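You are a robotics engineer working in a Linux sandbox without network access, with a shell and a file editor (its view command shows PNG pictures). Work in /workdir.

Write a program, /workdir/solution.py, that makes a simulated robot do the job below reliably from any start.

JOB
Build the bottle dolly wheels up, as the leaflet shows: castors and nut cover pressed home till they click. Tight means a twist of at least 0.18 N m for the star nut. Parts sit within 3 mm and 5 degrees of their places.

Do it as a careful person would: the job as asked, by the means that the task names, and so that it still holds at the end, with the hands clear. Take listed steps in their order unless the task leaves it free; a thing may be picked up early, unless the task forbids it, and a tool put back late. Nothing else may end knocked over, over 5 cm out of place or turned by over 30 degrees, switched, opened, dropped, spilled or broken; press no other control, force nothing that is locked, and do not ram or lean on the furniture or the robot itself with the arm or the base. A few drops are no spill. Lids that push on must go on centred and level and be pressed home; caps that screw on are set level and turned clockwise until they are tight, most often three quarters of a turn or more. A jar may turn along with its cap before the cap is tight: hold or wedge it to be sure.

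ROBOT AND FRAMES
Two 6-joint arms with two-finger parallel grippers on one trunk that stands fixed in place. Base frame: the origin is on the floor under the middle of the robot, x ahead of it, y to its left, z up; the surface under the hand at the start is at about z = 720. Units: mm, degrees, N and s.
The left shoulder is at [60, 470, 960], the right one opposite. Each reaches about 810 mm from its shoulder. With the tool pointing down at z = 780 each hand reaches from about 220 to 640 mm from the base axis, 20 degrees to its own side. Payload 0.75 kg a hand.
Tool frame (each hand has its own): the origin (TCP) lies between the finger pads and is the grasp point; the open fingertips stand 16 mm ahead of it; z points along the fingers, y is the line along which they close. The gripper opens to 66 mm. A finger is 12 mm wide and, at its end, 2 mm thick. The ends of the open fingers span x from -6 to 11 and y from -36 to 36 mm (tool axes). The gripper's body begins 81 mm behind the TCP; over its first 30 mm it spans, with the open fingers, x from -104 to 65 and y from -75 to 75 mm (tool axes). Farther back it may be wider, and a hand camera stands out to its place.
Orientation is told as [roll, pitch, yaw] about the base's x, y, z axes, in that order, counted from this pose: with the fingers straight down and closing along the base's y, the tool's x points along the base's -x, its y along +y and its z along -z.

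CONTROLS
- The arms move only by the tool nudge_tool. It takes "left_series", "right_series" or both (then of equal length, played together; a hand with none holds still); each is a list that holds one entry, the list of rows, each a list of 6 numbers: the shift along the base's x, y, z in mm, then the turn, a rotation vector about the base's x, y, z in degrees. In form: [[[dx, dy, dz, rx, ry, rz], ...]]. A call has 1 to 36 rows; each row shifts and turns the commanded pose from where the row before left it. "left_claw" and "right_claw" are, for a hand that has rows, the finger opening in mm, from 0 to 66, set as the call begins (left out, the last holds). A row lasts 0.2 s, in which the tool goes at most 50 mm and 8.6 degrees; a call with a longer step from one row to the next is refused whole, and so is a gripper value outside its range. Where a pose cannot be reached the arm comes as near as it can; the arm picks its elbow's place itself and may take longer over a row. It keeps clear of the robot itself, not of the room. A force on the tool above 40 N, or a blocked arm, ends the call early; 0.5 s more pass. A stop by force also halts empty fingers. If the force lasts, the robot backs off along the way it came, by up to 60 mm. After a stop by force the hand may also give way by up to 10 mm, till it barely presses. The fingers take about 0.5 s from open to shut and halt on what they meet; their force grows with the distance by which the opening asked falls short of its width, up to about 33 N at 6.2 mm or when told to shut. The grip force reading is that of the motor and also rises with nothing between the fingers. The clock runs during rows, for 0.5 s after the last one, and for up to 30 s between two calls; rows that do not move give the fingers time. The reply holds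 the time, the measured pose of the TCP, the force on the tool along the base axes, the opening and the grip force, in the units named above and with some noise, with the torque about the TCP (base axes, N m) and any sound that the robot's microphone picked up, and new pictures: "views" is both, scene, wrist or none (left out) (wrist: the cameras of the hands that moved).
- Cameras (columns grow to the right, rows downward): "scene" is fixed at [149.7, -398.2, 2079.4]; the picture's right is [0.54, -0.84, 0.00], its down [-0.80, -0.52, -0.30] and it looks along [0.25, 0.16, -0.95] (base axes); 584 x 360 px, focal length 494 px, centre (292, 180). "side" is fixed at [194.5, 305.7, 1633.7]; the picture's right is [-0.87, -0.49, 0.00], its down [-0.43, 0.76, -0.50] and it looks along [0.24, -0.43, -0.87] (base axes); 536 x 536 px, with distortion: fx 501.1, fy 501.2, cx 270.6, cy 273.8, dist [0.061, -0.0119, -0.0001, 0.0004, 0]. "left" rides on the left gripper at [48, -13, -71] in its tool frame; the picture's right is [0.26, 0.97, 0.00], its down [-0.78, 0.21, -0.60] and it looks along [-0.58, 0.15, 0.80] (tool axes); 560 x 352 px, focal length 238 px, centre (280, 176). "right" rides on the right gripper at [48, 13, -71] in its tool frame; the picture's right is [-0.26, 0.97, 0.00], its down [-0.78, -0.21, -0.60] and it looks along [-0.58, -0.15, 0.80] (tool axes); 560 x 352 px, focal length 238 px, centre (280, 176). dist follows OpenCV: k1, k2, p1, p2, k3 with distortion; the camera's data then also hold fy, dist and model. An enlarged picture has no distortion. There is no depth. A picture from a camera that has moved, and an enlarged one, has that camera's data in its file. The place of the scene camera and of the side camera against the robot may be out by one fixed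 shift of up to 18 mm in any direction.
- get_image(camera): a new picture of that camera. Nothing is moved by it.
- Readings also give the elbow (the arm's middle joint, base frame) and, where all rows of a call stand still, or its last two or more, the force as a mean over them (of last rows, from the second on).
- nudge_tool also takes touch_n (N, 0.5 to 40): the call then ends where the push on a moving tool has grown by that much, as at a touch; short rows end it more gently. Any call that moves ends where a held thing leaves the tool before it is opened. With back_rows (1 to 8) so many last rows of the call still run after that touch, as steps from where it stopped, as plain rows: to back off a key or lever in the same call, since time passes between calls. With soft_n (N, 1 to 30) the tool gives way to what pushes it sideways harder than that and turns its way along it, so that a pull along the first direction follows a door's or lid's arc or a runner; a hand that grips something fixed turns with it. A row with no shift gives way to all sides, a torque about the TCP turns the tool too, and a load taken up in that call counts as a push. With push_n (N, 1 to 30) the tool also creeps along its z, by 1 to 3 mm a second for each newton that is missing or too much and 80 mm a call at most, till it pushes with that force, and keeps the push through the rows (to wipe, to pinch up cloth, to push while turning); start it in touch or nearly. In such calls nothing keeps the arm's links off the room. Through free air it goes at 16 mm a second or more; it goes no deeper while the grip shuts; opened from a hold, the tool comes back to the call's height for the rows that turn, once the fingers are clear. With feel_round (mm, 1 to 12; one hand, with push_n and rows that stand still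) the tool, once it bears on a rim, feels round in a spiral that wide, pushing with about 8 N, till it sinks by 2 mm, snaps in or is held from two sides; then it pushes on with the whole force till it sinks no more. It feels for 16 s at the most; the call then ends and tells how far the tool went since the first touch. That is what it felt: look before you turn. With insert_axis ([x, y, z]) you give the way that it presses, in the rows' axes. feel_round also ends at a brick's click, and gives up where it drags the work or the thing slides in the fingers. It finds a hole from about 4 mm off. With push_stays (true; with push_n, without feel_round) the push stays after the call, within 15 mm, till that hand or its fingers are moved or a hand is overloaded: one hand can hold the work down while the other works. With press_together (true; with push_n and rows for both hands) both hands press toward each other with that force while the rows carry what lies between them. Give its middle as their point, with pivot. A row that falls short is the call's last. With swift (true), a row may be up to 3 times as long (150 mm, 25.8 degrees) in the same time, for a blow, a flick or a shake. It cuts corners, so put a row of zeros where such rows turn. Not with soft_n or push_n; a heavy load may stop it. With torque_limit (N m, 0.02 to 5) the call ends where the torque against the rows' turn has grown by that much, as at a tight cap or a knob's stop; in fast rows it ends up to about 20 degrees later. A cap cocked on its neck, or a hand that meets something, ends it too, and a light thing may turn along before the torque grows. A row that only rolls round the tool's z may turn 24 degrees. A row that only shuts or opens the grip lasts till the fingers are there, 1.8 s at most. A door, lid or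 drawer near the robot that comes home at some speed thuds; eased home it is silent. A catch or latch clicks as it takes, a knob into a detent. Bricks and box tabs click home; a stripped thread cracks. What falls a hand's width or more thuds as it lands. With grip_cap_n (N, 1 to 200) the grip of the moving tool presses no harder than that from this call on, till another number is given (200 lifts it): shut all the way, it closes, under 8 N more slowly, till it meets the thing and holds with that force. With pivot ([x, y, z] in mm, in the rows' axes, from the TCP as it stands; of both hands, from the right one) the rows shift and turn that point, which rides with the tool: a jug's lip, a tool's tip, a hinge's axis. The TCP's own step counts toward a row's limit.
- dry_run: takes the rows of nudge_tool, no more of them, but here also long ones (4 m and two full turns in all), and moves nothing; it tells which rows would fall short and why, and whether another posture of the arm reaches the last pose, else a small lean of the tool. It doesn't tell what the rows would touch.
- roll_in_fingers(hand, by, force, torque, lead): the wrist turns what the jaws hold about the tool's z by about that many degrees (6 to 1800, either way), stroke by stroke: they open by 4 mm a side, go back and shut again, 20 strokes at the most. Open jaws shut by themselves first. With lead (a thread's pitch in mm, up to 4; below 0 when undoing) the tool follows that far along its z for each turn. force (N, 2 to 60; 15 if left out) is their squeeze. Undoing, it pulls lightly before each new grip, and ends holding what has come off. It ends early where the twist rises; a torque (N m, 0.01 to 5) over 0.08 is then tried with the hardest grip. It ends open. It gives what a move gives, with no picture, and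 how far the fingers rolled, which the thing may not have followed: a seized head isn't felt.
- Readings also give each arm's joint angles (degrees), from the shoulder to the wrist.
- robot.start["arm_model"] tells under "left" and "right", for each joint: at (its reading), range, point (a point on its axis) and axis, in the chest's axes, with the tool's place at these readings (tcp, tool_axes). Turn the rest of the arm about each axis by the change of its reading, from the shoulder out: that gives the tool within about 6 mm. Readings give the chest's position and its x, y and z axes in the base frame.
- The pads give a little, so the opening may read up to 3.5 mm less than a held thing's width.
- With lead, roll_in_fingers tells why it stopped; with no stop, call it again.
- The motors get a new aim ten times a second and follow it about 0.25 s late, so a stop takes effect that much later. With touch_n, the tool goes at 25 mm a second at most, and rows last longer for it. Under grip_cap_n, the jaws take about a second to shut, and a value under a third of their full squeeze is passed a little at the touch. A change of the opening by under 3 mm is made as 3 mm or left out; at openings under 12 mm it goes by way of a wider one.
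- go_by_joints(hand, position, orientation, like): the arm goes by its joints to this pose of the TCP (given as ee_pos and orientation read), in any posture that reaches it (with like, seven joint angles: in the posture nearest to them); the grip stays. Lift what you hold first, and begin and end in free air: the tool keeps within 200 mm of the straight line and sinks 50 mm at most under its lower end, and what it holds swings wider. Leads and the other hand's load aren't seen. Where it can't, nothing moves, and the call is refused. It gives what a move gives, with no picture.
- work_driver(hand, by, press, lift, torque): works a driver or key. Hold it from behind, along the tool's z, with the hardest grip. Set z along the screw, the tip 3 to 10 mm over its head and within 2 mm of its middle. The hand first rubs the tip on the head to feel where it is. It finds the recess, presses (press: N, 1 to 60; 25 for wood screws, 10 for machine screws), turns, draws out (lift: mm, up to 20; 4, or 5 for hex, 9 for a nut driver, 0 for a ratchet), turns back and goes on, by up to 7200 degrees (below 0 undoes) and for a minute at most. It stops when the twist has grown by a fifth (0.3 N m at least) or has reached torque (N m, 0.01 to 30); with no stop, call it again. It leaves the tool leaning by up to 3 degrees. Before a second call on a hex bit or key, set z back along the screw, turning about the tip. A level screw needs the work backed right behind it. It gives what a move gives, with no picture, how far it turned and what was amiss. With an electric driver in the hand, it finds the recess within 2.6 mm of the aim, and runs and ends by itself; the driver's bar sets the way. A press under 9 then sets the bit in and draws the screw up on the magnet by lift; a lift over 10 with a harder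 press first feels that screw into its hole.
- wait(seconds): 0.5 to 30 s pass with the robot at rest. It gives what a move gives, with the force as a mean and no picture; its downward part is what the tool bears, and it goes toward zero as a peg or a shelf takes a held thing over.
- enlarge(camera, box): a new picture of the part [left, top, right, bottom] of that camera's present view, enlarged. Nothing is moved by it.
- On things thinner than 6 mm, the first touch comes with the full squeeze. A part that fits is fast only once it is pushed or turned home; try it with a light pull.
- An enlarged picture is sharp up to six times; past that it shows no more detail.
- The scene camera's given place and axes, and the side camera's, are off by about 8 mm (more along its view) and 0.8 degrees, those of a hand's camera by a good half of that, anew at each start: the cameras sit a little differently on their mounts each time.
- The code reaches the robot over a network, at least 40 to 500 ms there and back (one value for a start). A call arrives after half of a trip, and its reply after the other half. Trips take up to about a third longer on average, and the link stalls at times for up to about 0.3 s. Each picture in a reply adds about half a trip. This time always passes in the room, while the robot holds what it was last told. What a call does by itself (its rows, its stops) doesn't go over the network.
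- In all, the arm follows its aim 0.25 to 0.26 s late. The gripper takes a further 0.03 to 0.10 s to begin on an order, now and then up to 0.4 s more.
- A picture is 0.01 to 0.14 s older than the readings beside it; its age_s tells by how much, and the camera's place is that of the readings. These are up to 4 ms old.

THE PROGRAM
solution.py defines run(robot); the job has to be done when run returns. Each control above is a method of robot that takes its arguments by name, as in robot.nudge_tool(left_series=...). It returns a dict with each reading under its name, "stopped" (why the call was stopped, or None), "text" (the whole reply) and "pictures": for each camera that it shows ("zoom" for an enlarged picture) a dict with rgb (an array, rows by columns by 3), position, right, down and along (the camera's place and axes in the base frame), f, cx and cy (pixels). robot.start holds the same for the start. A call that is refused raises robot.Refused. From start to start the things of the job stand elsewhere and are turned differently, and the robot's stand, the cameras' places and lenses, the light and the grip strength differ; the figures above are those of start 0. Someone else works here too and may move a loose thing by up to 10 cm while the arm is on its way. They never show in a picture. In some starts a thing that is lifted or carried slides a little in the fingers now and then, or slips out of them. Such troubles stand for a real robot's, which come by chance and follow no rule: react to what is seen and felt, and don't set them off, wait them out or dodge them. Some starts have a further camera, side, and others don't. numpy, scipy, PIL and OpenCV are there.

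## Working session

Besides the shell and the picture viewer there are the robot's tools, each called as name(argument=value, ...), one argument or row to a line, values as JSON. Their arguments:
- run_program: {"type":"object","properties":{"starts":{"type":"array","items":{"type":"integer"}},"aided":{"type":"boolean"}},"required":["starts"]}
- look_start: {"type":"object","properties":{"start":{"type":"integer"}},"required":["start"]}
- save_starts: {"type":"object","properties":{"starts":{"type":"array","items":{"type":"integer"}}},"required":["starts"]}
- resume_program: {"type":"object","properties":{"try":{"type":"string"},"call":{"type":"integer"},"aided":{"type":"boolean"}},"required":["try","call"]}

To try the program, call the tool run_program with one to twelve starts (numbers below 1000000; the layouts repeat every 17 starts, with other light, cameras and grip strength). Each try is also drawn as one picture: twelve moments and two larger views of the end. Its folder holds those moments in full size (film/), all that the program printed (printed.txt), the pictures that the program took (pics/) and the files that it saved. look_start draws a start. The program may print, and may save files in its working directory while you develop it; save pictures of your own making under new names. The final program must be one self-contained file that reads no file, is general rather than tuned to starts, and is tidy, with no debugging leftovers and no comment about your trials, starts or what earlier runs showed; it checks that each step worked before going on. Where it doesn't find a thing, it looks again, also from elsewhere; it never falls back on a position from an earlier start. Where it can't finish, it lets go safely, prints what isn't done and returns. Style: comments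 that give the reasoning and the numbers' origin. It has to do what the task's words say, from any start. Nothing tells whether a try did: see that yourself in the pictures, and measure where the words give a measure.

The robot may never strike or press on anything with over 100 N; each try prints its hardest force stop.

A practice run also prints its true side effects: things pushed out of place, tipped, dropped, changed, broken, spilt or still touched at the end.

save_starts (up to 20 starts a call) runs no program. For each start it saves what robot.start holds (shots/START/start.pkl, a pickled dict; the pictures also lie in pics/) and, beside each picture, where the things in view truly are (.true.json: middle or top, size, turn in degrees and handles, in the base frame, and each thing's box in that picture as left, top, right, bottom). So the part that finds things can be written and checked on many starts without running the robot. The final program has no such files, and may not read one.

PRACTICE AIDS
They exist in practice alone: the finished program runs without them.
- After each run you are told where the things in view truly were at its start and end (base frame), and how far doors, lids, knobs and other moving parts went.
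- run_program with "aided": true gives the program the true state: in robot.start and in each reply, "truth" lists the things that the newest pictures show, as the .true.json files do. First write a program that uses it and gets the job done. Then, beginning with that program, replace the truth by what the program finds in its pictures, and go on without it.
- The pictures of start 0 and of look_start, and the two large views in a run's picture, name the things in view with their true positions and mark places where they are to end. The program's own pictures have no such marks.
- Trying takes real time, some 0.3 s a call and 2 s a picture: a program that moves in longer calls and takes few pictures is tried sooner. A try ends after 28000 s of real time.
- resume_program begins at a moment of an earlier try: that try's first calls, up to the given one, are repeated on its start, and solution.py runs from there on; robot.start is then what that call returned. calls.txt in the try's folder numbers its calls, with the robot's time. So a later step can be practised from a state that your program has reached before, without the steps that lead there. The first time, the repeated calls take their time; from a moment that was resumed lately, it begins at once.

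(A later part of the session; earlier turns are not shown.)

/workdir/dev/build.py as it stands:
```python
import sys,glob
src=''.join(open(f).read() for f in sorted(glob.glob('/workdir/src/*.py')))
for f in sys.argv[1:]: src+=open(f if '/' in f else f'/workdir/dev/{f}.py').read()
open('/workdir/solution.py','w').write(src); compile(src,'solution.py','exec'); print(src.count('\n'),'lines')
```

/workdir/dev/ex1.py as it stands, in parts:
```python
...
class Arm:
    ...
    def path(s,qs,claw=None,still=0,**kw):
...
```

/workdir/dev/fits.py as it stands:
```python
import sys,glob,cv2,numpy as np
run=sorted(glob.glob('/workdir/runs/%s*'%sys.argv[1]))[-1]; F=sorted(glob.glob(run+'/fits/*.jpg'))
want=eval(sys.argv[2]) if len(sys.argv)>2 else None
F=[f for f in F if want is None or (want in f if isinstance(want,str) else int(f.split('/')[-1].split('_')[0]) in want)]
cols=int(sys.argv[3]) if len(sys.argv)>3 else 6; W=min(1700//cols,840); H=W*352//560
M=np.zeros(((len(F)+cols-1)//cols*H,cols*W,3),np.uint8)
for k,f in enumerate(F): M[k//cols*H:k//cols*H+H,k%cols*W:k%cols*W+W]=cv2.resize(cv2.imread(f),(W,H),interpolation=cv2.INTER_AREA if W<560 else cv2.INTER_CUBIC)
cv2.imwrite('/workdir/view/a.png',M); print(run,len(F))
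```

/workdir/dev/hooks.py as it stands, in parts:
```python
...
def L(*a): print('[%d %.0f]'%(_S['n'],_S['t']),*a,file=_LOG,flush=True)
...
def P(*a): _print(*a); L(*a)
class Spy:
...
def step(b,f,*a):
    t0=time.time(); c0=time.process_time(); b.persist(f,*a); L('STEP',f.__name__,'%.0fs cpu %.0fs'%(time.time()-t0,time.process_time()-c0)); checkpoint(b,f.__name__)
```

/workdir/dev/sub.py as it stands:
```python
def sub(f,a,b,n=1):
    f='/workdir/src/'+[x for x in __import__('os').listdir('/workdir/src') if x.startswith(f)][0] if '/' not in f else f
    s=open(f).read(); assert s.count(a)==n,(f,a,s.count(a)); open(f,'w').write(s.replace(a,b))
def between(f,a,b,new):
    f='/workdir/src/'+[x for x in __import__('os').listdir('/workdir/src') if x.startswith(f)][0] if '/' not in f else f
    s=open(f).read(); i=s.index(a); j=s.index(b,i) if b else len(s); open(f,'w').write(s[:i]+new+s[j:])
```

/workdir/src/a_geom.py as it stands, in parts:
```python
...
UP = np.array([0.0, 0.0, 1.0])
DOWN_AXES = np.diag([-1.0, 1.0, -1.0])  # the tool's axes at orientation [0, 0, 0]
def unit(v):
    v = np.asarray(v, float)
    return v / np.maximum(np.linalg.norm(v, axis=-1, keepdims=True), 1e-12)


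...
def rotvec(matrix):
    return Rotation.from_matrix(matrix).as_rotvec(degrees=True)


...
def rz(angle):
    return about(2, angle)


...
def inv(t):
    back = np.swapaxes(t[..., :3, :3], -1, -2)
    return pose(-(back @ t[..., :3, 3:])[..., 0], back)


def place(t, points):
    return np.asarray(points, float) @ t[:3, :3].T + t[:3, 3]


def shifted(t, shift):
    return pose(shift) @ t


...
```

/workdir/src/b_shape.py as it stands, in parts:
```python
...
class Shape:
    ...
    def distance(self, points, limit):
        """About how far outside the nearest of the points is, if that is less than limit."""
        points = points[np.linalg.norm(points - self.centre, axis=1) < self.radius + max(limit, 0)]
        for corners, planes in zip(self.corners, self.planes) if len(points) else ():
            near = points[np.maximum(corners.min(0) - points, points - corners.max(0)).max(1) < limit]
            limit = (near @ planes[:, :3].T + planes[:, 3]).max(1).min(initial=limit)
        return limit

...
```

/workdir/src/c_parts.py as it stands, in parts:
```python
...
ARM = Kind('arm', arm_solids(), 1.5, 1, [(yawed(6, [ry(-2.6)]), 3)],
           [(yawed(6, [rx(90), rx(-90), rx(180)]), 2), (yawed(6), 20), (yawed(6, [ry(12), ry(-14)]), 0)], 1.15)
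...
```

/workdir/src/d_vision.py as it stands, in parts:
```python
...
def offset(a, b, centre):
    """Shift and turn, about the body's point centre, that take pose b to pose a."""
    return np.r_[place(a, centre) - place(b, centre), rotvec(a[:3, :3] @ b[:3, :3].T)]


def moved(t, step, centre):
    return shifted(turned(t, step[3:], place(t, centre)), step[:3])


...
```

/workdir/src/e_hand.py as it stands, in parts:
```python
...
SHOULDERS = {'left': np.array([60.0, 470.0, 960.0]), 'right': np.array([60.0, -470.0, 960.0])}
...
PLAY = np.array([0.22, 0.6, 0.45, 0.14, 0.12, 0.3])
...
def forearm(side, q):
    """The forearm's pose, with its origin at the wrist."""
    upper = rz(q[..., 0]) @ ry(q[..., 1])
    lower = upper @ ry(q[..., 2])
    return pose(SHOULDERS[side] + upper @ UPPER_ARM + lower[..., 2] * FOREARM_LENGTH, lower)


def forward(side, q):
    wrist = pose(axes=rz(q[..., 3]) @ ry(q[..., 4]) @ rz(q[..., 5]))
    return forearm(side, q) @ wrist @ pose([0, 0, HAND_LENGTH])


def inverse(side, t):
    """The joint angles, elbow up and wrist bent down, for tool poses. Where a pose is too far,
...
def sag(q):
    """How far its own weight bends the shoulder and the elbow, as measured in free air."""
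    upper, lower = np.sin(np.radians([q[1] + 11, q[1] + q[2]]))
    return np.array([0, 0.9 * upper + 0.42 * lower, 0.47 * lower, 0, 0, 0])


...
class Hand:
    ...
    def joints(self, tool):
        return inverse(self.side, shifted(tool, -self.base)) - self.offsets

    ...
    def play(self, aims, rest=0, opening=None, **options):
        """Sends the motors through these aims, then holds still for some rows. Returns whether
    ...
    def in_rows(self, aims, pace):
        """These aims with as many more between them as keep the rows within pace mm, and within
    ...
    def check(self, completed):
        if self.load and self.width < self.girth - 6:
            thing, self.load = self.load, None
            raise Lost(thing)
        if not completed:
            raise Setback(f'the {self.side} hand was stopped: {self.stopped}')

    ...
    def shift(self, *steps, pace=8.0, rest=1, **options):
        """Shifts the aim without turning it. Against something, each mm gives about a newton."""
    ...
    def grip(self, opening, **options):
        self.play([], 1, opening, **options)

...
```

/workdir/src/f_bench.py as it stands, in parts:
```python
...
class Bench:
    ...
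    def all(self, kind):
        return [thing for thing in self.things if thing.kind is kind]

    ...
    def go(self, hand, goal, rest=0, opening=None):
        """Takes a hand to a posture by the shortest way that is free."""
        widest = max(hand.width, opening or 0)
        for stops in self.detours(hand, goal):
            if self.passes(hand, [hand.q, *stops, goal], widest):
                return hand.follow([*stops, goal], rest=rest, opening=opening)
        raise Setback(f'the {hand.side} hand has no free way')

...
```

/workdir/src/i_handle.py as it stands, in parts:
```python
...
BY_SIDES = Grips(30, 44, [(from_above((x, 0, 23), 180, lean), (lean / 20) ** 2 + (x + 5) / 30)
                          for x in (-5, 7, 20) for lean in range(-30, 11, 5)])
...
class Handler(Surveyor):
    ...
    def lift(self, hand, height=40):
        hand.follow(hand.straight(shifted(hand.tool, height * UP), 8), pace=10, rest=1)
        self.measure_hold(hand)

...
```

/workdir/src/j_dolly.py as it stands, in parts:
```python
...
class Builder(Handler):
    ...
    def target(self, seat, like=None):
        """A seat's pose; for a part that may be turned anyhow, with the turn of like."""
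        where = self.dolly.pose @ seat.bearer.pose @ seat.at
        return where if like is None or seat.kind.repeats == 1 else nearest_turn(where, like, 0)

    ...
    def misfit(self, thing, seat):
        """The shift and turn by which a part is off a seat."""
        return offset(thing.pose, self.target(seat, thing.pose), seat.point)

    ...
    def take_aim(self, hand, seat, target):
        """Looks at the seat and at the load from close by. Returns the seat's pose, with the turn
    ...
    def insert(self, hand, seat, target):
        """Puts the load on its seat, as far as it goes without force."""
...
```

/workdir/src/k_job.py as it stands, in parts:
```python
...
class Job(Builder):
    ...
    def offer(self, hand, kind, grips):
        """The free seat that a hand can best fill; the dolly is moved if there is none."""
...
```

run_program(
  starts=[6,1],
  aided=true,
)

```text
start 6: the program ran to its end; ended at 697 s after 502 calls; force stops 0; side effects: none; picture: runs/024_start6/film.png
truly, at the start (base frame, mm): dolly hub middle [393.0, -65.0, 745.0], turned 80.0 degrees; dolly arm middle [250.0, 179.0, 736.0], turned -76.0 degrees; dolly arm middle [304.0, 193.0, 736.0], turned -76.0 degrees; dolly arm middle [359.0, 207.0, 736.0], turned -76.0 degrees; dolly arm middle [413.0, 220.0, 736.0], turned -76.0 degrees; dolly arm middle [467.0, 234.0, 736.0], turned -76.0 degrees; clamp plate middle [277.0, -301.0, 731.0], turned -48.0 degrees; star nut middle [238.0, -412.0, 734.0], turned -90.0 degrees; nut cover middle [308.0, -412.0, 729.0], turned -90.0 degrees; castor middle [385.0, -290.0, 755.0], turned 0.0 degrees; castor middle [385.0, -352.0, 755.0], turned 0.0 degrees; castor middle [519.0, -270.0, 741.0],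 turned 50.0 degrees; castor middle [521.0, -376.0, 738.0], turned -36.0 degrees; castor middle [455.0, -383.0, 755.0], turned 0.0 degrees; second castor wheel middle [393.0, -352.0, 778.0], turned to -0.0 degrees (shut 0.0, open 360.0); first castor wheel middle [393.0, -290.0, 778.0], turned to 0.0 degrees (shut 0.0, open 360.0)
truly, at the end (base frame, mm): dolly hub middle [412.0, -63.0, 745.0], turned -145.0 degrees; dolly arm middle [329.0, -33.0, 733.0], turned 160.0 degrees; dolly arm middle [414.0, 26.0, 733.0], turned 88.0 degrees; dolly arm middle [463.0, -135.0, 733.0], turned -55.0 degrees; dolly arm middle [497.0, -37.0, 733.0], turned 17.0 degrees; dolly arm middle [358.0, -133.0, 733.0], turned -128.0 degrees; clamp plate middle [413.0, -63.0, 754.0], turned -15.0 degrees; star nut middle [237.0, -411.0, 734.0], turned -90.0 degrees; nut cover middle [307.0, -411.0, 729.0], turned -90.0 degrees; castor middle [385.0, -289.0, 755.0], turned 0.0 degrees; castor middle [385.0, -351.0, 755.0], turned 0.0 degrees; castor middle [519.0, -270.0, 741.0], turned 50.0 degrees; castor middle [521.0, -376.0, 738.0], turned -36.0 degrees; castor middle [455.0, -382.0, 755.0], turned 0.0 degrees; first castor wheel middle [393.0, -289.0, 778.0], turned to 0.0 degrees (shut 0.0, open 360.0); third castor wheel middle [539.0, -257.0, 739.0], turned to -18.5 degrees (shut 0.0, open 360.0)
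truly, parts that move: second castor wheel turns from 0 (shut) to 360 (open) degrees: -0 at the start, -0 to -0 on the way, 0 at the end; first castor wheel turns from 0 (shut) to 360 (open) degrees: 0 at the start, 0 to 0 on the way, 0 at the end; third castor wheel turns from 0 (shut) to 360 (open) degrees: -18.3 at the start, -18.5 to -18.3 on the way, -18.5 at the end

start 1: the program ran to its end; ended at 659 s after 433 calls; force stops 0; side effects: wd plate is still touched; picture: runs/024_start1/film.png
truly, at the start (base frame, mm): dolly hub middle [400.0, -39.0, 745.0], turned 170.0 degrees; dolly arm middle [264.0, 284.0, 736.0], turned -105.0 degrees; dolly arm middle [318.0, 270.0, 736.0], turned -105.0 degrees; dolly arm middle [372.0, 255.0, 736.0], turned -105.0 degrees; dolly arm middle [426.0, 240.0, 736.0], turned -105.0 degrees; dolly arm middle [480.0, 226.0, 736.0], turned -105.0 degrees; clamp plate middle [254.0, -341.0, 731.0], turned -93.0 degrees; star nut middle [248.0, -438.0, 734.0], turned -86.0 degrees; nut cover middle [318.0, -434.0, 729.0], turned -86.0 degrees; castor middle [524.0, -253.0, 736.0], turned 48.0 degrees; castor middle [392.0, -369.0, 755.0], turned 4.0 degrees; castor middle [396.0, -431.0, 755.0], turned 4.0 degrees; castor middle [343.0, -324.0, 738.0], turned -170.0 degrees; castor middle [464.0, -395.0, 755.0], turned 4.0 degrees; fifth castor wheel middle [471.0, -395.0, 778.0], turned to -0.0 degrees (shut 0.0, open 360.0); second castor wheel middle [399.0, -368.0, 778.0], turned to -0.0 degrees (shut 0.0, open 360.0)
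truly, at the end (base frame, mm): dolly hub middle [369.0, -37.0, 745.0], turned -5.0 degrees; dolly arm middle [377.0, 51.0, 733.0], turned 85.0 degrees; dolly arm middle [288.0, -1.0, 733.0], turned 157.0 degrees; dolly arm middle [310.0, -102.0, 733.0], turned -133.0 degrees; dolly arm middle [413.0, -113.0, 733.0], turned -61.0 degrees; dolly arm middle [456.0, -18.0, 733.0], turned 12.0 degrees; clamp plate middle [376.0, -48.0, 905.0], turned -119.0 degrees; star nut middle [248.0, -438.0, 734.0], turned -86.0 degrees; nut cover middle [318.0, -434.0, 729.0], turned -86.0 degrees; castor middle [524.0, -253.0, 736.0], turned 48.0 degrees; castor middle [392.0, -369.0, 755.0], turned 4.0 degrees; castor middle [396.0, -431.0, 755.0], turned 4.0 degrees; castor middle [343.0, -324.0, 738.0], turned -170.0 degrees; castor middle [463.0, -395.0, 755.0], turned 4.0 degrees; fourth castor wheel middle [332.0, -303.0, 738.0], turned to 0.0 degrees (shut 0.0, open 360.0); first castor wheel middle [546.0, -243.0, 739.0], turned to 2.7 degrees (shut 0.0, open 360.0)
truly, parts that move: fifth castor wheel turns from 0 (shut) to 360 (open) degrees: -0 at the start, -0 to -0 on the way, -0 at the end; second castor wheel turns from 0 (shut) to 360 (open) degrees: -0 at the start, -0 to -0 on the way, -0 at the end; third castor wheel turns from 0 (shut) to 360 (open) degrees: -0 at the start, -0 to -0 on the way, -0 at the end; first castor wheel turns from 0 (shut) to 360 (open) degrees: 2.8 at the start, 2.7 to 2.8 on the way, 2.7 at the end; fourth castor wheel turns from 0 (shut) to 360 (open) degrees: 0 at the start, 0 to 0 on the way, 0 at the end
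gave up lost track of the dolly
```

```bash
cd /workdir; for s in 6 1; do grep -E "STEP|ENTER|SEATED|SETBACK" runs/024_start$s/dev.log | sed 's/  */ /g' | cut -c1-150; done
```

```text
[26 55] STEP calibrate 71s cpu 4s
[61 55] STEP take_stock 57s cpu 19s
[61 55] STEP site_hub 0s cpu 0s
[84 125] STEP calibrate 62s cpu 3s
[104 155] ENTER arm (0, 0) True [-1.17 0.71 14.1 -0.62 -0.97 0.15]
[112 163] SEATED arm True [ 0.63 -0.48 -0.73 -0.5 0.2 -0.56]
[112 163] STEP lay_arm 73s cpu 1s
[137 200] ENTER arm (0, 0) False [ 0.32 -0.82 17.88 -0.62 -1.93 0.37]
[150 214] ENTER arm (0, 0) False [ 0.18 -0.35 18.44 -1.16 -2.94 0.52]
[164 233] ENTER arm (-1, 1) False [ 0.24 -0.49 21.51 -1. -1.3 0.17]
[177 246] ENTER arm (-1, -1) False [-1.48 -0.18 18.96 -0.74 -1.1 -0.07]
[189 263] ENTER arm (1.2, 0) True [-0.05 0.03 13.37 -0.56 -1.11 -0.22]
[197 273] SEATED arm True [-0.16 -0.45 -0.75 -0.63 0.17 -0.06]
[197 273] STEP lay_arm 208s cpu 3s
[217 305] ENTER arm (0, 0) True [-0.44 0.49 15.29 -0.42 -0.67 -0.15]
[225 315] SEATED arm True [ 0.59 0.98 -0.11 -1.41 0.44 -0.85]
[225 315] STEP lay_arm 74s cpu 1s
[252 356] ENTER arm (0, 0) False [ 0.01 0.4 18.87 -1.18 -3.05 -0.35]
[265 370] ENTER arm (0, 0) False [-1.13 -0.13 18.69 -2.09 -1.4 -0.05]
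[279 386] ENTER arm (-1, 1) False [-0.48 0.59 18.82 -1.14 -1.08 0.05]
[292 400] ENTER arm (-1, -1) False [-2.08 0.4 18.72 -1.37 -4.66 -0.05]
[307 420] ENTER arm (1.2, 0) False [ 0.23 -1.08 20.66 -1.09 -1.22 0.1 ]
[318 431] ENTER arm (0, 1.8) False [ 0.72 0.99 22.68 -1.51 -0.62 0.02]
[332 449] ENTER arm (0, -1.8) False [-2.47 -2.77 23.07 -2.73 -1.16 -0.15]
[332 449] SETBACK the arm would not go onto its seat
[344 462] ENTER arm (0, 0) False [-0.42 -0.52 23.27 -2. -0.89 -0.33]
[356 476] ENTER arm (0, 0) False [-0.32 -1.53 21.9 -1.41 -0.86 -0.05]
[365 486] ENTER arm (-1, 1) True [-1.18 2.79 14.81 -0.83 -0.85 0.1 ]
[373 496] SEATED arm True [-0.81 -0.4 -1.31 -0.77 0.78 0.58]
[373 496] STEP lay_arm 356s cpu 5s
[413 553] SETBACK lost track of the dolly
[426 577] SETBACK lost track of the dolly
[441 604] ENTER arm (0, 0) True [-1.87 1.12 12.29 0.72 -1.63 0.12]
[449 611] SEATED arm True [-0.07 1.36 0.14 -0.95 -0.84 -1.11]
[449 611] STEP lay_arm 227s cpu 16s
[470 646] SETBACK lost track of the dolly
[483 668] SETBACK lost track of the dolly
[495 690] ENTER clamp plate (0, 0) True [-1.62 -0.54 15.94 0.72 -0.78 -0. ]
[502 696] SEATED clamp plate True [-0.93 -0.91 0.48 -0.09 -0.52 -0. ]
[502 696] STEP lay_plate 165s cpu 15s
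[26 56] STEP calibrate 74s cpu 4s
[65 70] STEP take_stock 60s cpu 16s
[85 117] STEP site_hub 49s cpu 0s
[109 166] STEP calibrate 68s cpu 3s
[134 205] ENTER arm (0, 0) False [ 2.23 -1.08 21.45 -0.76 -1.23 0.68]
[143 215] ENTER arm (0, 0) True [-0.21 0.91 14.7 0.34 -0.79 0.31]
[151 224] SEATED arm True [ 0.51 0.44 -0.23 -0.53 -0.54 -0.46]
[151 224] STEP lay_arm 106s cpu 2s
[173 261] ENTER arm (0, 0) True [-0.92 -0.18 13.41 -3.17 -0.2 0.17]
[181 271] SEATED arm True [-0.51 0.13 0.14 -1.08 -0.93 0.02]
[181 271] STEP lay_arm 82s cpu 2s
[205 310] ENTER arm (0, 0) False [ 0.25 0.35 24.42 -7.51 1.41 -1. ]
[217 324] ENTER arm (0, 0) False [ 2.44 -2.24 21.86 -2.09 -2.23 0.76]
[232 347] ENTER arm (-1, 1) True [-0.33 1.7 14.97 -0.5 -0.56 0.16]
[240 358] SEATED arm True [-0.38 0.54 0.72 0.02 -0.78 -0.25]
[240 358] STEP lay_arm 163s cpu 2s
[265 398] ENTER arm (0, 0) False [ 3.2 -1.45 21.35 -1.07 -3.32 0.17]
[278 415] ENTER arm (0, 0) False [ 1.24 -1.44 22.1 -0.95 -0.66 0.36]
[290 432] ENTER arm (-1, 1) True [-0.67 2.13 12.67 -0.04 -0.05 0.02]
[298 442] SEATED arm True [ 0.17 -0.13 0.09 -0.15 -0.52 0.3 ]
[298 442] STEP lay_arm 155s cpu 2s
[339 503] ENTER arm (0, 0) True [-0.98 0.53 12.94 0.19 0.75 0.14]
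[347 511] SEATED arm True [-0.48 0.38 0.67 -0.76 -0.33 1.16]
[347 511] STEP lay_arm 108s cpu 2s
[368 546] SETBACK lost track of the dolly
[381 568] SETBACK lost track of the dolly
[394 591] SETBACK lost track of the dolly
[407 613] SETBACK lost track of the dolly
[420 636] SETBACK lost track of the dolly
[433 658] SETBACK lost track of the dolly
```

```bash
cd /workdir; awk -F'[][ ]' '($2>=122 && $2<=150)||($2>=238 && $2<=266)' runs/024_start6/dev.log | sed 's/ M \[[^]]*\]//; s/  */ /g' | cut -c1-130; awk -F'[][ ]' '($2>=358 && $2<=369)' runs/024_start1/dev.log | grep fit | sed 's/  */ /g'; awk -F'[][ ]' '($2>=398 && $2<=414)' runs/024_start6/dev.log | grep fit | sed 's/  */ /g'
```

```text
[122 181] nudge l 8 [ 4.1 -4.8 50.8 -1.3 -1.1 0. ] -> [355.7, 216.0, 782.1] F [0.3, 0.3, -3.2] w 29.1 
[123 181] fit#80 arm e0.79 c0.99 s0.58 [355.6 210.2 772.3] yaw -75.6 tilt 3.3 px/mm 3.5
[123 181] > take_aim left arm
[124 186] nudge l 19 [ 30.7 -207.3 39.4 -0.4 -7.6 -127.4] -> [392.4, 8.2, 824.9] F [-4.3, 6.2, 0.5] w 29.1 
[125 186] fit#81 arm e0.77 c1.00 s0.59 [389.2 3.9 815.3] yaw 158.6 tilt 0.6 px/mm 3.5
[126 186] fit#82 dolly e0.75 c0.64 s0.38 [386.7 -30.3 746.7] yaw 14.3 tilt 0.4 px/mm 2.1
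[127 186] fit#83 m_hub e0.69 c0.57 s0.32 [397.1 -71.1 746.2] yaw 14.0 tilt 0.4 px/mm 3.0
[128 188] nudge l 3 [-75.9 -38.2 -38.9 0. 0.6 0.5] -> [315.7, -35.6, 793.4] F [0.1, 0.3, 1.1] w 29.1 
[129 190] nudge l 7 [ 2.1 0.1 -24.5 -0.4 -0.1 0.4] -> [321.1, -31.8, 766.5] F [0.8, -0.9, 1.0] w 29.1 
[130 192] nudge l 7 [-2.7 -1. 2. 0. 0. 0. ] -> [316.5, -32.4, 767.3] F [-1.3, 1.6, 1.8] w 29.1 
[131 194] nudge l 7 [ 1.2 -0.2 0.8 0. 0. 0. ] -> [318.4, -33.4, 769.0] F [0.8, -0.3, 1.6] w 29.1 
[131 194] lined up [ 0.02 0.68 -3.5 0.06 -0.05 -0.24] step [ 0.01 -0.03 -3.49]
[132 196] nudge l 6 [ 0. -0. -11. 0. 0. 0.] -> [319.0, -33.9, 761.4] F [-1.5, 4.5, 5.0] w 29.1 
[132 196] shifted [ 0.52 -0.56 -7.57 -0.2 -0.24 -0.05]
[133 196] fit#84 arm e0.76 c1.00 s0.58 [313.8 -37.9 751.9] yaw 158.1 tilt 1.0 px/mm 3.6
[134 198] nudge l 3 [ 0. 0. -3. 0. 0. 0.] -> [319.5, -34.6, 760.3] F [-2.5, 3.5, 6.7] w 29.1 
[134 198] shifted [ 0.85 -1.08 -1. -0.23 -0.13 -0. ]
[135 198] fit#85 arm e0.75 c1.00 s0.58 [315. -39.1 750.7] yaw 158.4 tilt 1.9 px/mm 3.5
[136 200] nudge l 6 [ 2.8 -6.3 37.6 -1.9 -0.9 -0.3] -> [317.6, -31.9, 771.5] F [1.2, -0.9, -4.0] w 29.1 
[137 200] fit#86 arm e0.81 c0.99 s0.55 [312.3 -36.3 762.2] yaw 158.5 tilt 1.7 px/mm 3.5
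[137 200] ENTER arm (0, 0) False [ 0.32 -0.82 17.88 -0.62 -1.93 0.37]
[137 200] > take_aim left arm
[138 202] nudge l 6 [76.4 47.2 39.8 1.8 2. -0.5] -> [394.4, 8.2, 827.3] F [-4.3, 6.4, 0.1] w 29.1 
[139 202] fit#87 arm e0.80 c1.00 s0.57 [389.8 4.6 817.5] yaw 158.5 tilt 0.9 px/mm 3.5
[140 202] fit#88 dolly e0.72 c0.68 s0.39 [386.5 -31.2 746.9] yaw 14.9 tilt 0.7 px/mm 2.1
[141 202] fit#89 m_hub e0.68 c0.54 s0.33 [397.4 -72. 745.8] yaw 14.9 tilt 0.5 px/mm 2.9
[142 204] nudge l 4 [-79. -42.4 -40.8 1.3 0.4 1. ] -> [317.8, -35.8, 791.6] F [-0.8, 0.0, 0.0] w 28.9 
[143 206] nudge l 7 [ 3.8 -2.1 -20.1 -0.7 -0.4 0.1] -> [323.7, -36.9, 772.5] F [0.1, -0.1, 0.8] w 28.9 
[144 208] nudge l 7 [-4. 1.5 -4.6 0.9 0.4 -0.3] -> [319.5, -35.3, 768.2] F [-0.5, -1.0, 0.7] w 28.9 
[144 208] lined up [ 0.05 -0.26 -3.15 0. -0. -0.2 ] step [ 0.01 -0.02 -3.15]
[145 210] nudge l 6 [ 0. -0. -10.7 0. 0. 0. ] -> [320.0, -36.4, 761.4] F [-1.4, 3.5, 6.0] w 29.1 
[145 210] shifted [ 0.42 -1.14 -6.78 -0.39 -0.18 -0.05]
[146 210] fit#90 arm e0.78 c1.00 s0.57 [314.8 -40.3 751.5] yaw 159.2 tilt 1.2 px/mm 3.5
[147 212] nudge l 3 [ 0. 0. -3. 0. 0. 0.] -> [320.1, -37.0, 760.1] F [-1.7, 2.4, 7.7] w 28.9 
[147 212] shifted [ 0.49 -0.7 -1.03 -0.11 -0.1 -0. ]
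[148 212] fit#91 arm e0.81 c1.00 s0.55 [314.5 -40.8 750.1] yaw 159.4 tilt 2.9 px/mm 3.5
[149 214] nudge l 7 [ 4.5 -8.9 44.3 -2.8 -1.4 -0.1] -> [319.8, -37.2, 776.8] F [1.2, -1.8, -3.9] w 28.9 
[150 214] fit#92 arm e0.81 c1.00 s0.55 [313.8 -41.1 767.5] yaw 159.5 tilt 3.1 px/mm 3.5
[150 214] ENTER arm (0, 0) False [ 0.18 -0.35 18.44 -1.16 -2.94 0.52]
[150 214] > take_aim left arm
[238 338] fit#124 arm e0.83 c1.00 s0.56 [398.4 2.6 816.4] yaw 160.1 tilt 0.3 px/mm 3.6
[239 338] fit#125 dolly e0.76 c0.66 s0.32 [445.8 -61.1 745.7] yaw -128.1 tilt 0.3 px/mm 1.7
[240 338] fit#126 m_hub e0.68 c0.56 s0.33 [405.3 -71.9 746. ] yaw -128.5 tilt 0.4 px/mm 3.1
[241 340] nudge l 3 [-77.3 -39.7 -39.5 0.6 0.5 0.3] -> [323.3, -39.3, 791.4] F [0.7, -0.5, 1.4] w 28.9 
[242 342] nudge l 7 [ 2.8 -0.4 -23.7 -0.5 -0.3 0.3] -> [329.8, -35.9, 765.4] F [-1.3, 1.3, 0.9] w 28.9 
[243 344] nudge l 7 [-2. -0.3 1.5 0. 0. 0. ] -> [327.0, -37.3, 768.1] F [0.1, -0.8, 0.9] w 28.9 
[244 346] nudge l 7 [ 0.5 0.8 -0.8 0. 0. 0. ] -> [326.9, -36.4, 766.8] F [0.8, 0.4, 1.0] w 28.9 
[245 348] nudge l 7 [ 0.4 0.2 -0. 0. 0. 0. ] -> [326.6, -35.9, 767.1] F [-0.4, 0.9, -0.3] w 28.9 
[246 350] nudge l 7 [ 0.5 -0.1 -0.1 0. 0. 0. ] -> [328.2, -35.3, 766.6] F [-0.7, 0.4, 0.4] w 28.9 
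[246 350] lined up [-0.37 -0.77 -2.8 0.34 -0.03 0.08] step [ 0.01 -0.01 -2.8 ]
[247 352] nudge l 6 [ 0. -0. -10.3 0. 0. 0. ] -> [328.9, -36.7, 760.0] F [-1.2, 1.3, 5.8] w 28.9 
[247 352] shifted [ 0.62 -1.45 -6.57 -0.29 -0.21 -0.05]
[248 352] fit#127 arm e0.81 c1.00 s0.55 [321.8 -40.1 752. ] yaw 159.1 tilt 1.6 px/mm 3.7
[249 354] nudge l 3 [ 0. 0. -3. 0. 0. 0.] -> [329.3, -36.7, 758.6] F [-1.7, 4.7, 7.1] w 28.9 
[249 354] shifted [ 0.76 -0.19 -1.34 0.02 -0.04 0.02]
[250 354] fit#128 arm e0.81 c1.00 s0.54 [322.2 -40.1 750.5] yaw 159.1 tilt 3.1 px/mm 3.6
[251 356] nudge l 6 [ 2.8 -6.1 39.3 -2. -1. -0.4] -> [328.0, -34.7, 771.2] F [1.4, -2.1, -3.0] w 28.9 
[252 356] fit#129 arm e0.77 c1.00 s0.54 [321.3 -38.2 763. ] yaw 159.2 tilt 2.7 px/mm 3.6
[252 356] ENTER arm (0, 0) False [ 0.01 0.4 18.87 -1.18 -3.05 -0.35]
[252 356] > take_aim left arm
[253 358] nudge l 5 [75. 46.4 38.6 1.7 3.3 -0.1] -> [406.0, 6.9, 826.3] F [-4.7, 6.0, -0.3] w 28.9 
[254 358] fit#130 arm e0.84 c1.00 s0.56 [400.5 3.9 817.9] yaw 160.2 tilt 0.6 px/mm 3.6
[255 358] fit#131 dolly e0.76 c0.64 s0.32 [445.7 -61.4 745.9] yaw -128.1 tilt 0.3 px/mm 1.7
[256 358] fit#132 m_hub e0.70 c0.52 s0.33 [405.2 -72.2 746.1] yaw -128.6 tilt 0.6 px/mm 3.1
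[257 360] nudge l 3 [-79.4 -41. -40.7 0.9 0.2 -0. ] -> [322.2, -39.5, 791.3] F [0.6, -0.1, -0.3] w 28.9 
[258 362] nudge l 7 [ 4.5 -1.5 -20.4 -0.7 -0.3 0.2] -> [331.5, -38.0, 769.3] F [0.8, -0.2, 1.5] w 28.9 
[259 364] nudge l 7 [-3.5 1. -2.2 0. 0. 0. ] -> [327.9, -37.0, 766.8] F [0.5, -0.7, 1.0] w 28.9 
[259 364] lined up [ 0.16 0.21 -2.8 0.86 0.17 -0.17] step [ 0.01 -0.02 -2.8 ]
[260 366] nudge l 6 [ 0. -0. -10.3 0. 0. 0. ] -> [328.1, -36.9, 760.3] F [-3.2, 5.9, 6.0] w 28.9 
[260 366] shifted [ 0.15 0.06 -6.48 -0.16 -0.15 -0.04]
[261 366] fit#133 arm e0.81 c1.00 s0.54 [320.7 -40.2 752.2] yaw 159.4 tilt 2.0 px/mm 3.6
[262 367] nudge l 3 [ 0. 0. -3. 0. 0. 0.] -> [328.4, -37.6, 759.8] F [-0.8, 2.7, 7.6] w 28.9 
[262 367] shifted [ 0.55 -0.74 -0.56 -0.2 -0.17 -0.04]
[263 367] fit#134 arm e0.80 c1.00 s0.54 [321.1 -41. 751.6] yaw 159.3 tilt 2.6 px/mm 3.6
[264 370] nudge l 7 [ 4.4 -7.1 42.6 -2.5 -1.3 -0.1] -> [328.8, -38.1, 775.5] F [1.4, -2.1, -3.4] w 28.9 
[265 370] fit#135 arm e0.77 c1.00 s0.54 [321.5 -41.3 767.2] yaw 159.3 tilt 2.4 px/mm 3.6
[265 370] ENTER arm (0, 0) False [-1.13 -0.13 18.69 -2.09 -1.4 -0.05]
[265 370] > take_aim left arm
[266 372] nudge l 7 [73.8 51.1 0.7 2.9 2.6 0. ] -> [404.5, 5.7, 799.1] F [0.9, 0.3, 1.0] w 28.9 
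[358 532] fit#147 plate e0.75 c0.94 s0.73 [ 255.1 -343.2 773.3] yaw 3.9 tilt 0.4 px/mm 3.4
[360 536] fit#148 plate e0.71 c0.93 s0.72 [443.9 -78.6 810.9] yaw 25.4 tilt 1.1 px/mm 3.3
[361 536] fit#149 dolly e0.00 c0.00 s0.00 [12.3 -0.6 24.2] yaw 0.0 tilt 0.0 px/mm 0.5
[361 536] fit#150 dolly e0.00 c0.00 s0.00 [12.3 -0.6 24.2] yaw 0.0 tilt 0.0 px/mm 0.5
[362 536] fit#151 dolly e0.00 c0.00 s0.00 [12.3 -0.6 24.2] yaw 0.0 tilt 0.0 px/mm 0.4
[364 542] fit#152 dolly e0.00 c0.00 s0.00 [12.3 -0.6 24.2] yaw 0.0 tilt 0.0 px/mm 0.5
[364 542] fit#153 dolly e0.00 c0.00 s0.00 [12.3 -0.6 24.2] yaw 0.0 tilt 0.0 px/mm 0.5
[365 542] fit#154 dolly e0.12 c0.41 s0.34 [ 452. -150.8 748.7] yaw 2.6 tilt 0.8 px/mm 1.1
[367 546] fit#155 dolly e0.00 c0.00 s0.00 [12.3 -0.6 24.2] yaw 0.0 tilt 0.0 px/mm 0.6
[367 546] fit#156 dolly e0.00 c0.00 s0.00 [12.3 -0.6 24.2] yaw 0.0 tilt 0.0 px/mm 0.6
[368 546] fit#157 dolly e0.00 c0.00 s0.00 [12.3 -0.6 24.2] yaw 0.0 tilt 0.0 px/mm 0.4
[403 537] fit#186 arm e0.72 c0.99 s0.69 [357.9 207.5 773.5] yaw -75.8 tilt 3.5 px/mm 3.1
[405 541] fit#187 arm e0.69 c0.99 s0.68 [275.5 -63.2 788.3] yaw 160.2 tilt 2.1 px/mm 3.1
[406 541] fit#188 dolly e0.00 c0.00 s0.00 [-33.2 -0.3 24.3] yaw 0.0 tilt 0.0 px/mm 0.6
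[406 541] fit#189 dolly e0.42 c0.53 s0.32 [453.2 -57.4 746.6] yaw 67.0 tilt 0.7 px/mm 1.3
[407 541] fit#190 dolly e0.38 c0.70 s0.39 [500.3 -34.8 745.6] yaw -64.7 tilt 0.6 px/mm 0.9
[409 548] fit#191 dolly e0.00 c0.00 s0.00 [-33.2 -0.3 24.3] yaw 0.0 tilt 0.0 px/mm 0.5
[409 548] fit#192 dolly e0.17 c0.63 s0.36 [450.4 -92.2 751.7] yaw -19.8 tilt 1.0 px/mm 1.9
[410 548] fit#193 dolly e0.24 c0.52 s0.54 [ 530. -147.1 749.4] yaw 20.1 tilt 1.0 px/mm 1.1
[412 553] fit#194 dolly e0.00 c0.00 s0.00 [-33.2 -0.3 24.3] yaw 0.0 tilt 0.0 px/mm 1.1
[412 553] fit#195 dolly e0.19 c0.86 s0.28 [452.1 -88.7 744.3] yaw -27.1 tilt 0.9 px/mm 2.0
[413 553] fit#196 dolly e0.28 c0.82 s0.31 [439.3 -26.4 742.5] yaw 155.3 tilt 0.1 px/mm 1.1
```

```bash
cd /workdir; python3 dev/fits.py 024_start6 '[83,84,85,126,127,128]' 2; cp view/a.png view/b.png;  python3 dev/fits.py 024_start1 '[148,149,154]' 3
```

```text
/workdir/runs/024_start6 6
/workdir/runs/024_start1 3
```

View /workdir/view/b.png

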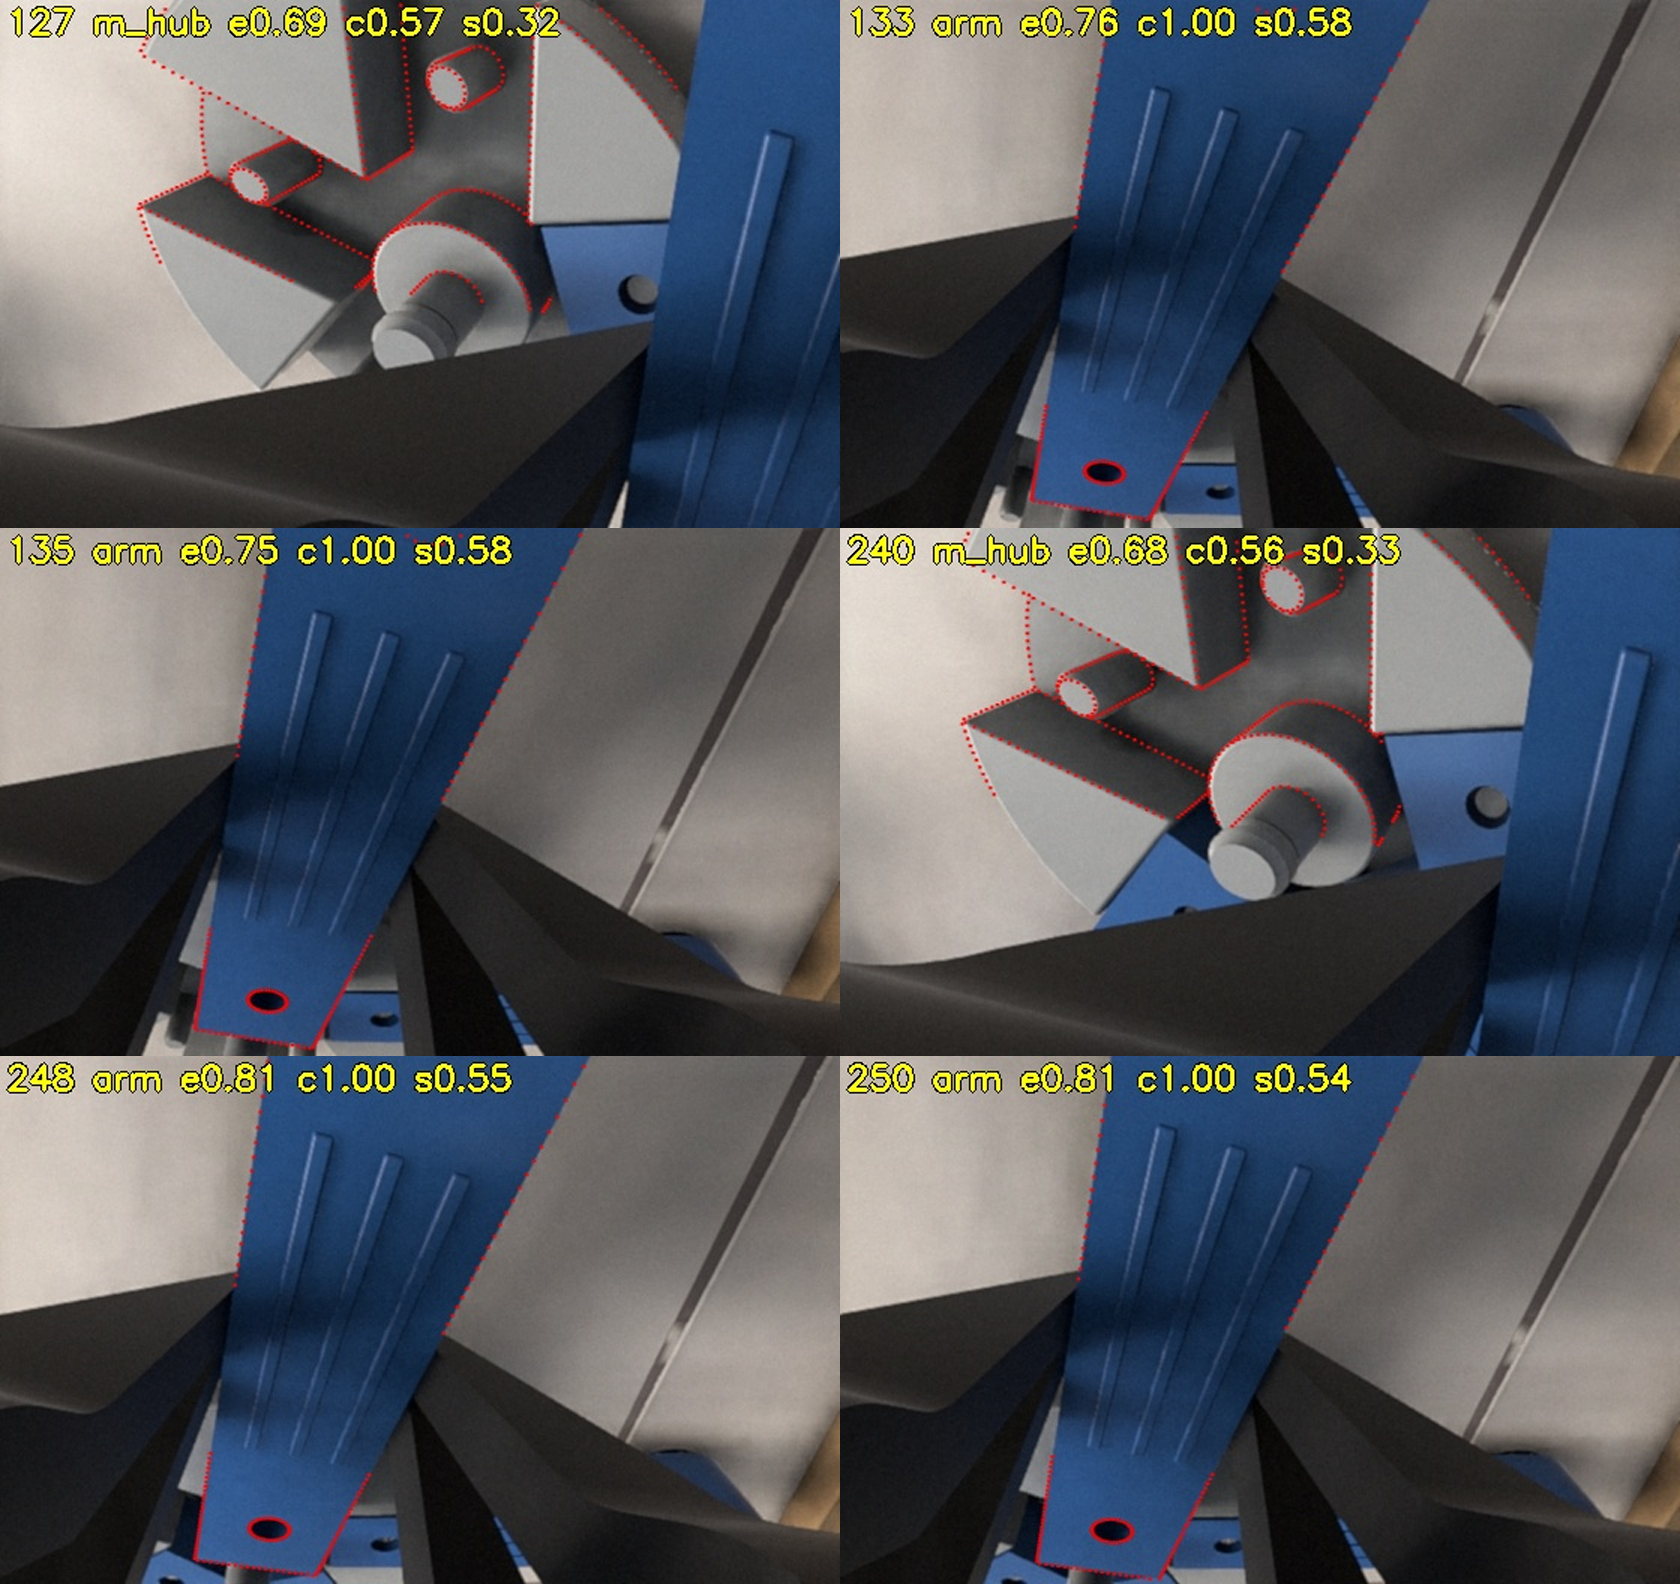

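View /workdir/view/a.png

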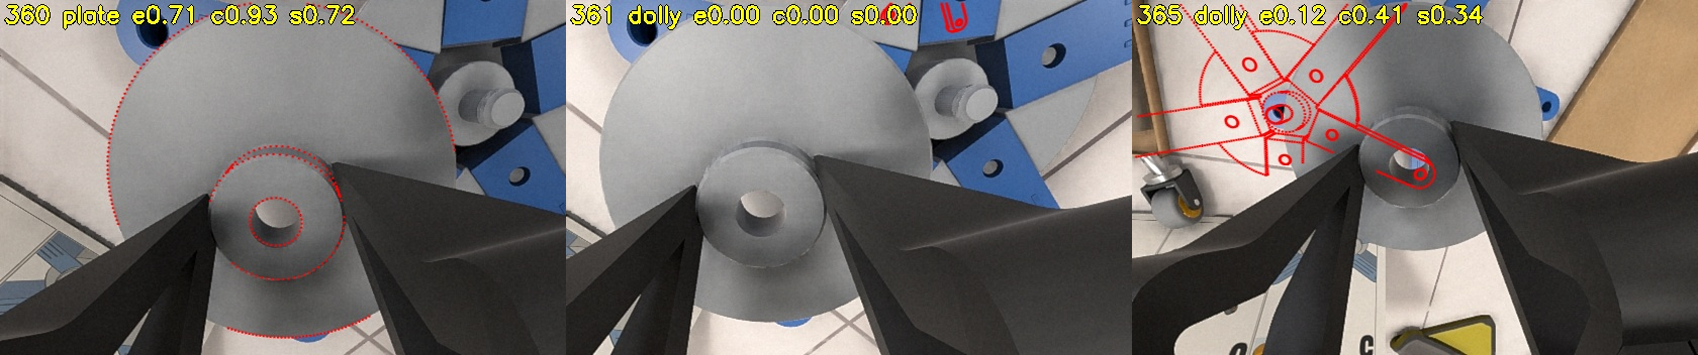

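```bash
cd /workdir; cat > /tmp/e.py <<'E'
import sys; sys.path.insert(0,'/workdir/dev')
from sub import *
between('e_',"    def line_up(","    def grip(",'''    def axes_of_approach(self, tool, way):
        """Sideways, outward from the shoulder, and way itself, bent a little if that spares
        the elbow from dragging."""
        outward = unit(forearm(self.side, self.joints(tool))[:3, 3] - SHOULDERS[self.side])
        if abs(way @ outward) < 0.1:
            way = unit(way - outward * (way @ outward))
        return np.array([unit(np.cross(outward, way)), unit(outward - way * (way @ outward)), way])

    def run_up(self, aim, axes):
        """Backs off and comes up to an aim. The swerve leaves the waist and the elbow free of
        tension, and the straight part takes up the shoulder's play."""
        stops = [shifted(aim, np.dot([swerve, swerve, -back], axes))
                 for back, swerve in ((22, -5), (22, -5), (16, 1.5), (12, 1.5), (8, 0), (4, 0), (0, 0))]
        first, *others = inverse(self.side, np.array(stops))
        self.check(self.play([*self.in_rows([first], 25.0), *others]))

    def line_up(self, tool, way, distance, point=(0, 0, 0), within=0.5):
        """Gets ready to move a point of the tool into this pose, along way, from a distance.
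        Returns the step that then remains.

        Friction lets the hand stop some mm off, and swallows small corrections or even reverses
        them. But the same run-up gives the same miss; so the hand repeats its run-up, aiming off
        by the last miss."""
        axes = self.axes_of_approach(tool, way)
        start = shifted(tool, -axes[2] * distance)
        goal = self.joints(start)
        lead = np.clip((goal - self.joints(shifted(start, -8 * axes[2]))) / PLAY, -1, 1) * PLAY
        aim, gain = forward(self.side, goal - sag(goal) + lead), 1.0
        for attempt in range(8):
            self.run_up(aim, axes)
            miss = offset(start, self.tool, point)
            if attempt < 2 and np.linalg.norm(miss[3:]) > 0.9:  # turns go in steps of over half a degree
                aim = moved(aim, miss, point)
            elif np.all(np.abs(axes[:2] @ miss[:3]) < np.array([1, 1.8]) * within * (1 + attempt / 6)):
                break
            else:  # run-ups scatter by 0.4 mm, so later misses count for less
                aim, gain = shifted(aim, gain * miss[:3]), max(0.4, 0.6 * gain)
        return axes[2] * (axes[2] @ offset(tool, self.tool, point)[:3])

''')
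E
python3 /tmp/e.py
cat > dev/m5.py <<'E'

def run(robot):
    robot=Spy(robot); b=Job(robot)
    try:
        step(b,b.calibrate,b.right); step(b,b.take_stock); step(b,b.site_hub); step(b,b.calibrate,b.left)
        h=b.left; seat=b.offer(h,ARM,BY_SIDES); step(b,b.fetch,h,seat,BY_SIDES)
        rng=np.random.default_rng(0)
        for block in range(5):
            old=b.target(seat); T=b.take_aim(h,seat,old); L('MOVED',offset(T,old,seat.point),'hold',rotvec(h.hold[:3,:3]@DOWN_AXES@rz(180)))
            mouth=shifted(T,seat.mouth*UP)@inv(h.hold); b.go(h,h.joints(shifted(mouth,25*UP)))
            h.line_up(mouth,-UP,2.5,place(h.hold,seat.point)); A=forward('left',h.aim); ax=h.axes_of_approach(mouth,-UP)
            for k in range(12):
                d=rng.uniform(-1,1,2)*[2.2,3.]
                h.run_up(shifted(A,d@ax[:2]),ax); m0=b.misfit(h.load,seat)
                h.shift(ax[2]*(m0[2]-seat.mouth+6.5),pace=2.5); m1=b.misfit(h.load,seat)
                L('PECK',*(T[:3,:3].T@m0[:3]).round(2),*(T[:3,:3].T@m1[:3]).round(2),*(T[:3,:3].T@h.force).round(1),*(T[:3,:3].T@m0[3:]).round(2),*(ax[:2]@m0[:3]).round(2))
            b.lift(h,22)
    except Setback as e: P('gave up',e)
E
python3 dev/build.py hooks m5
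```

```text
1961 lines
```

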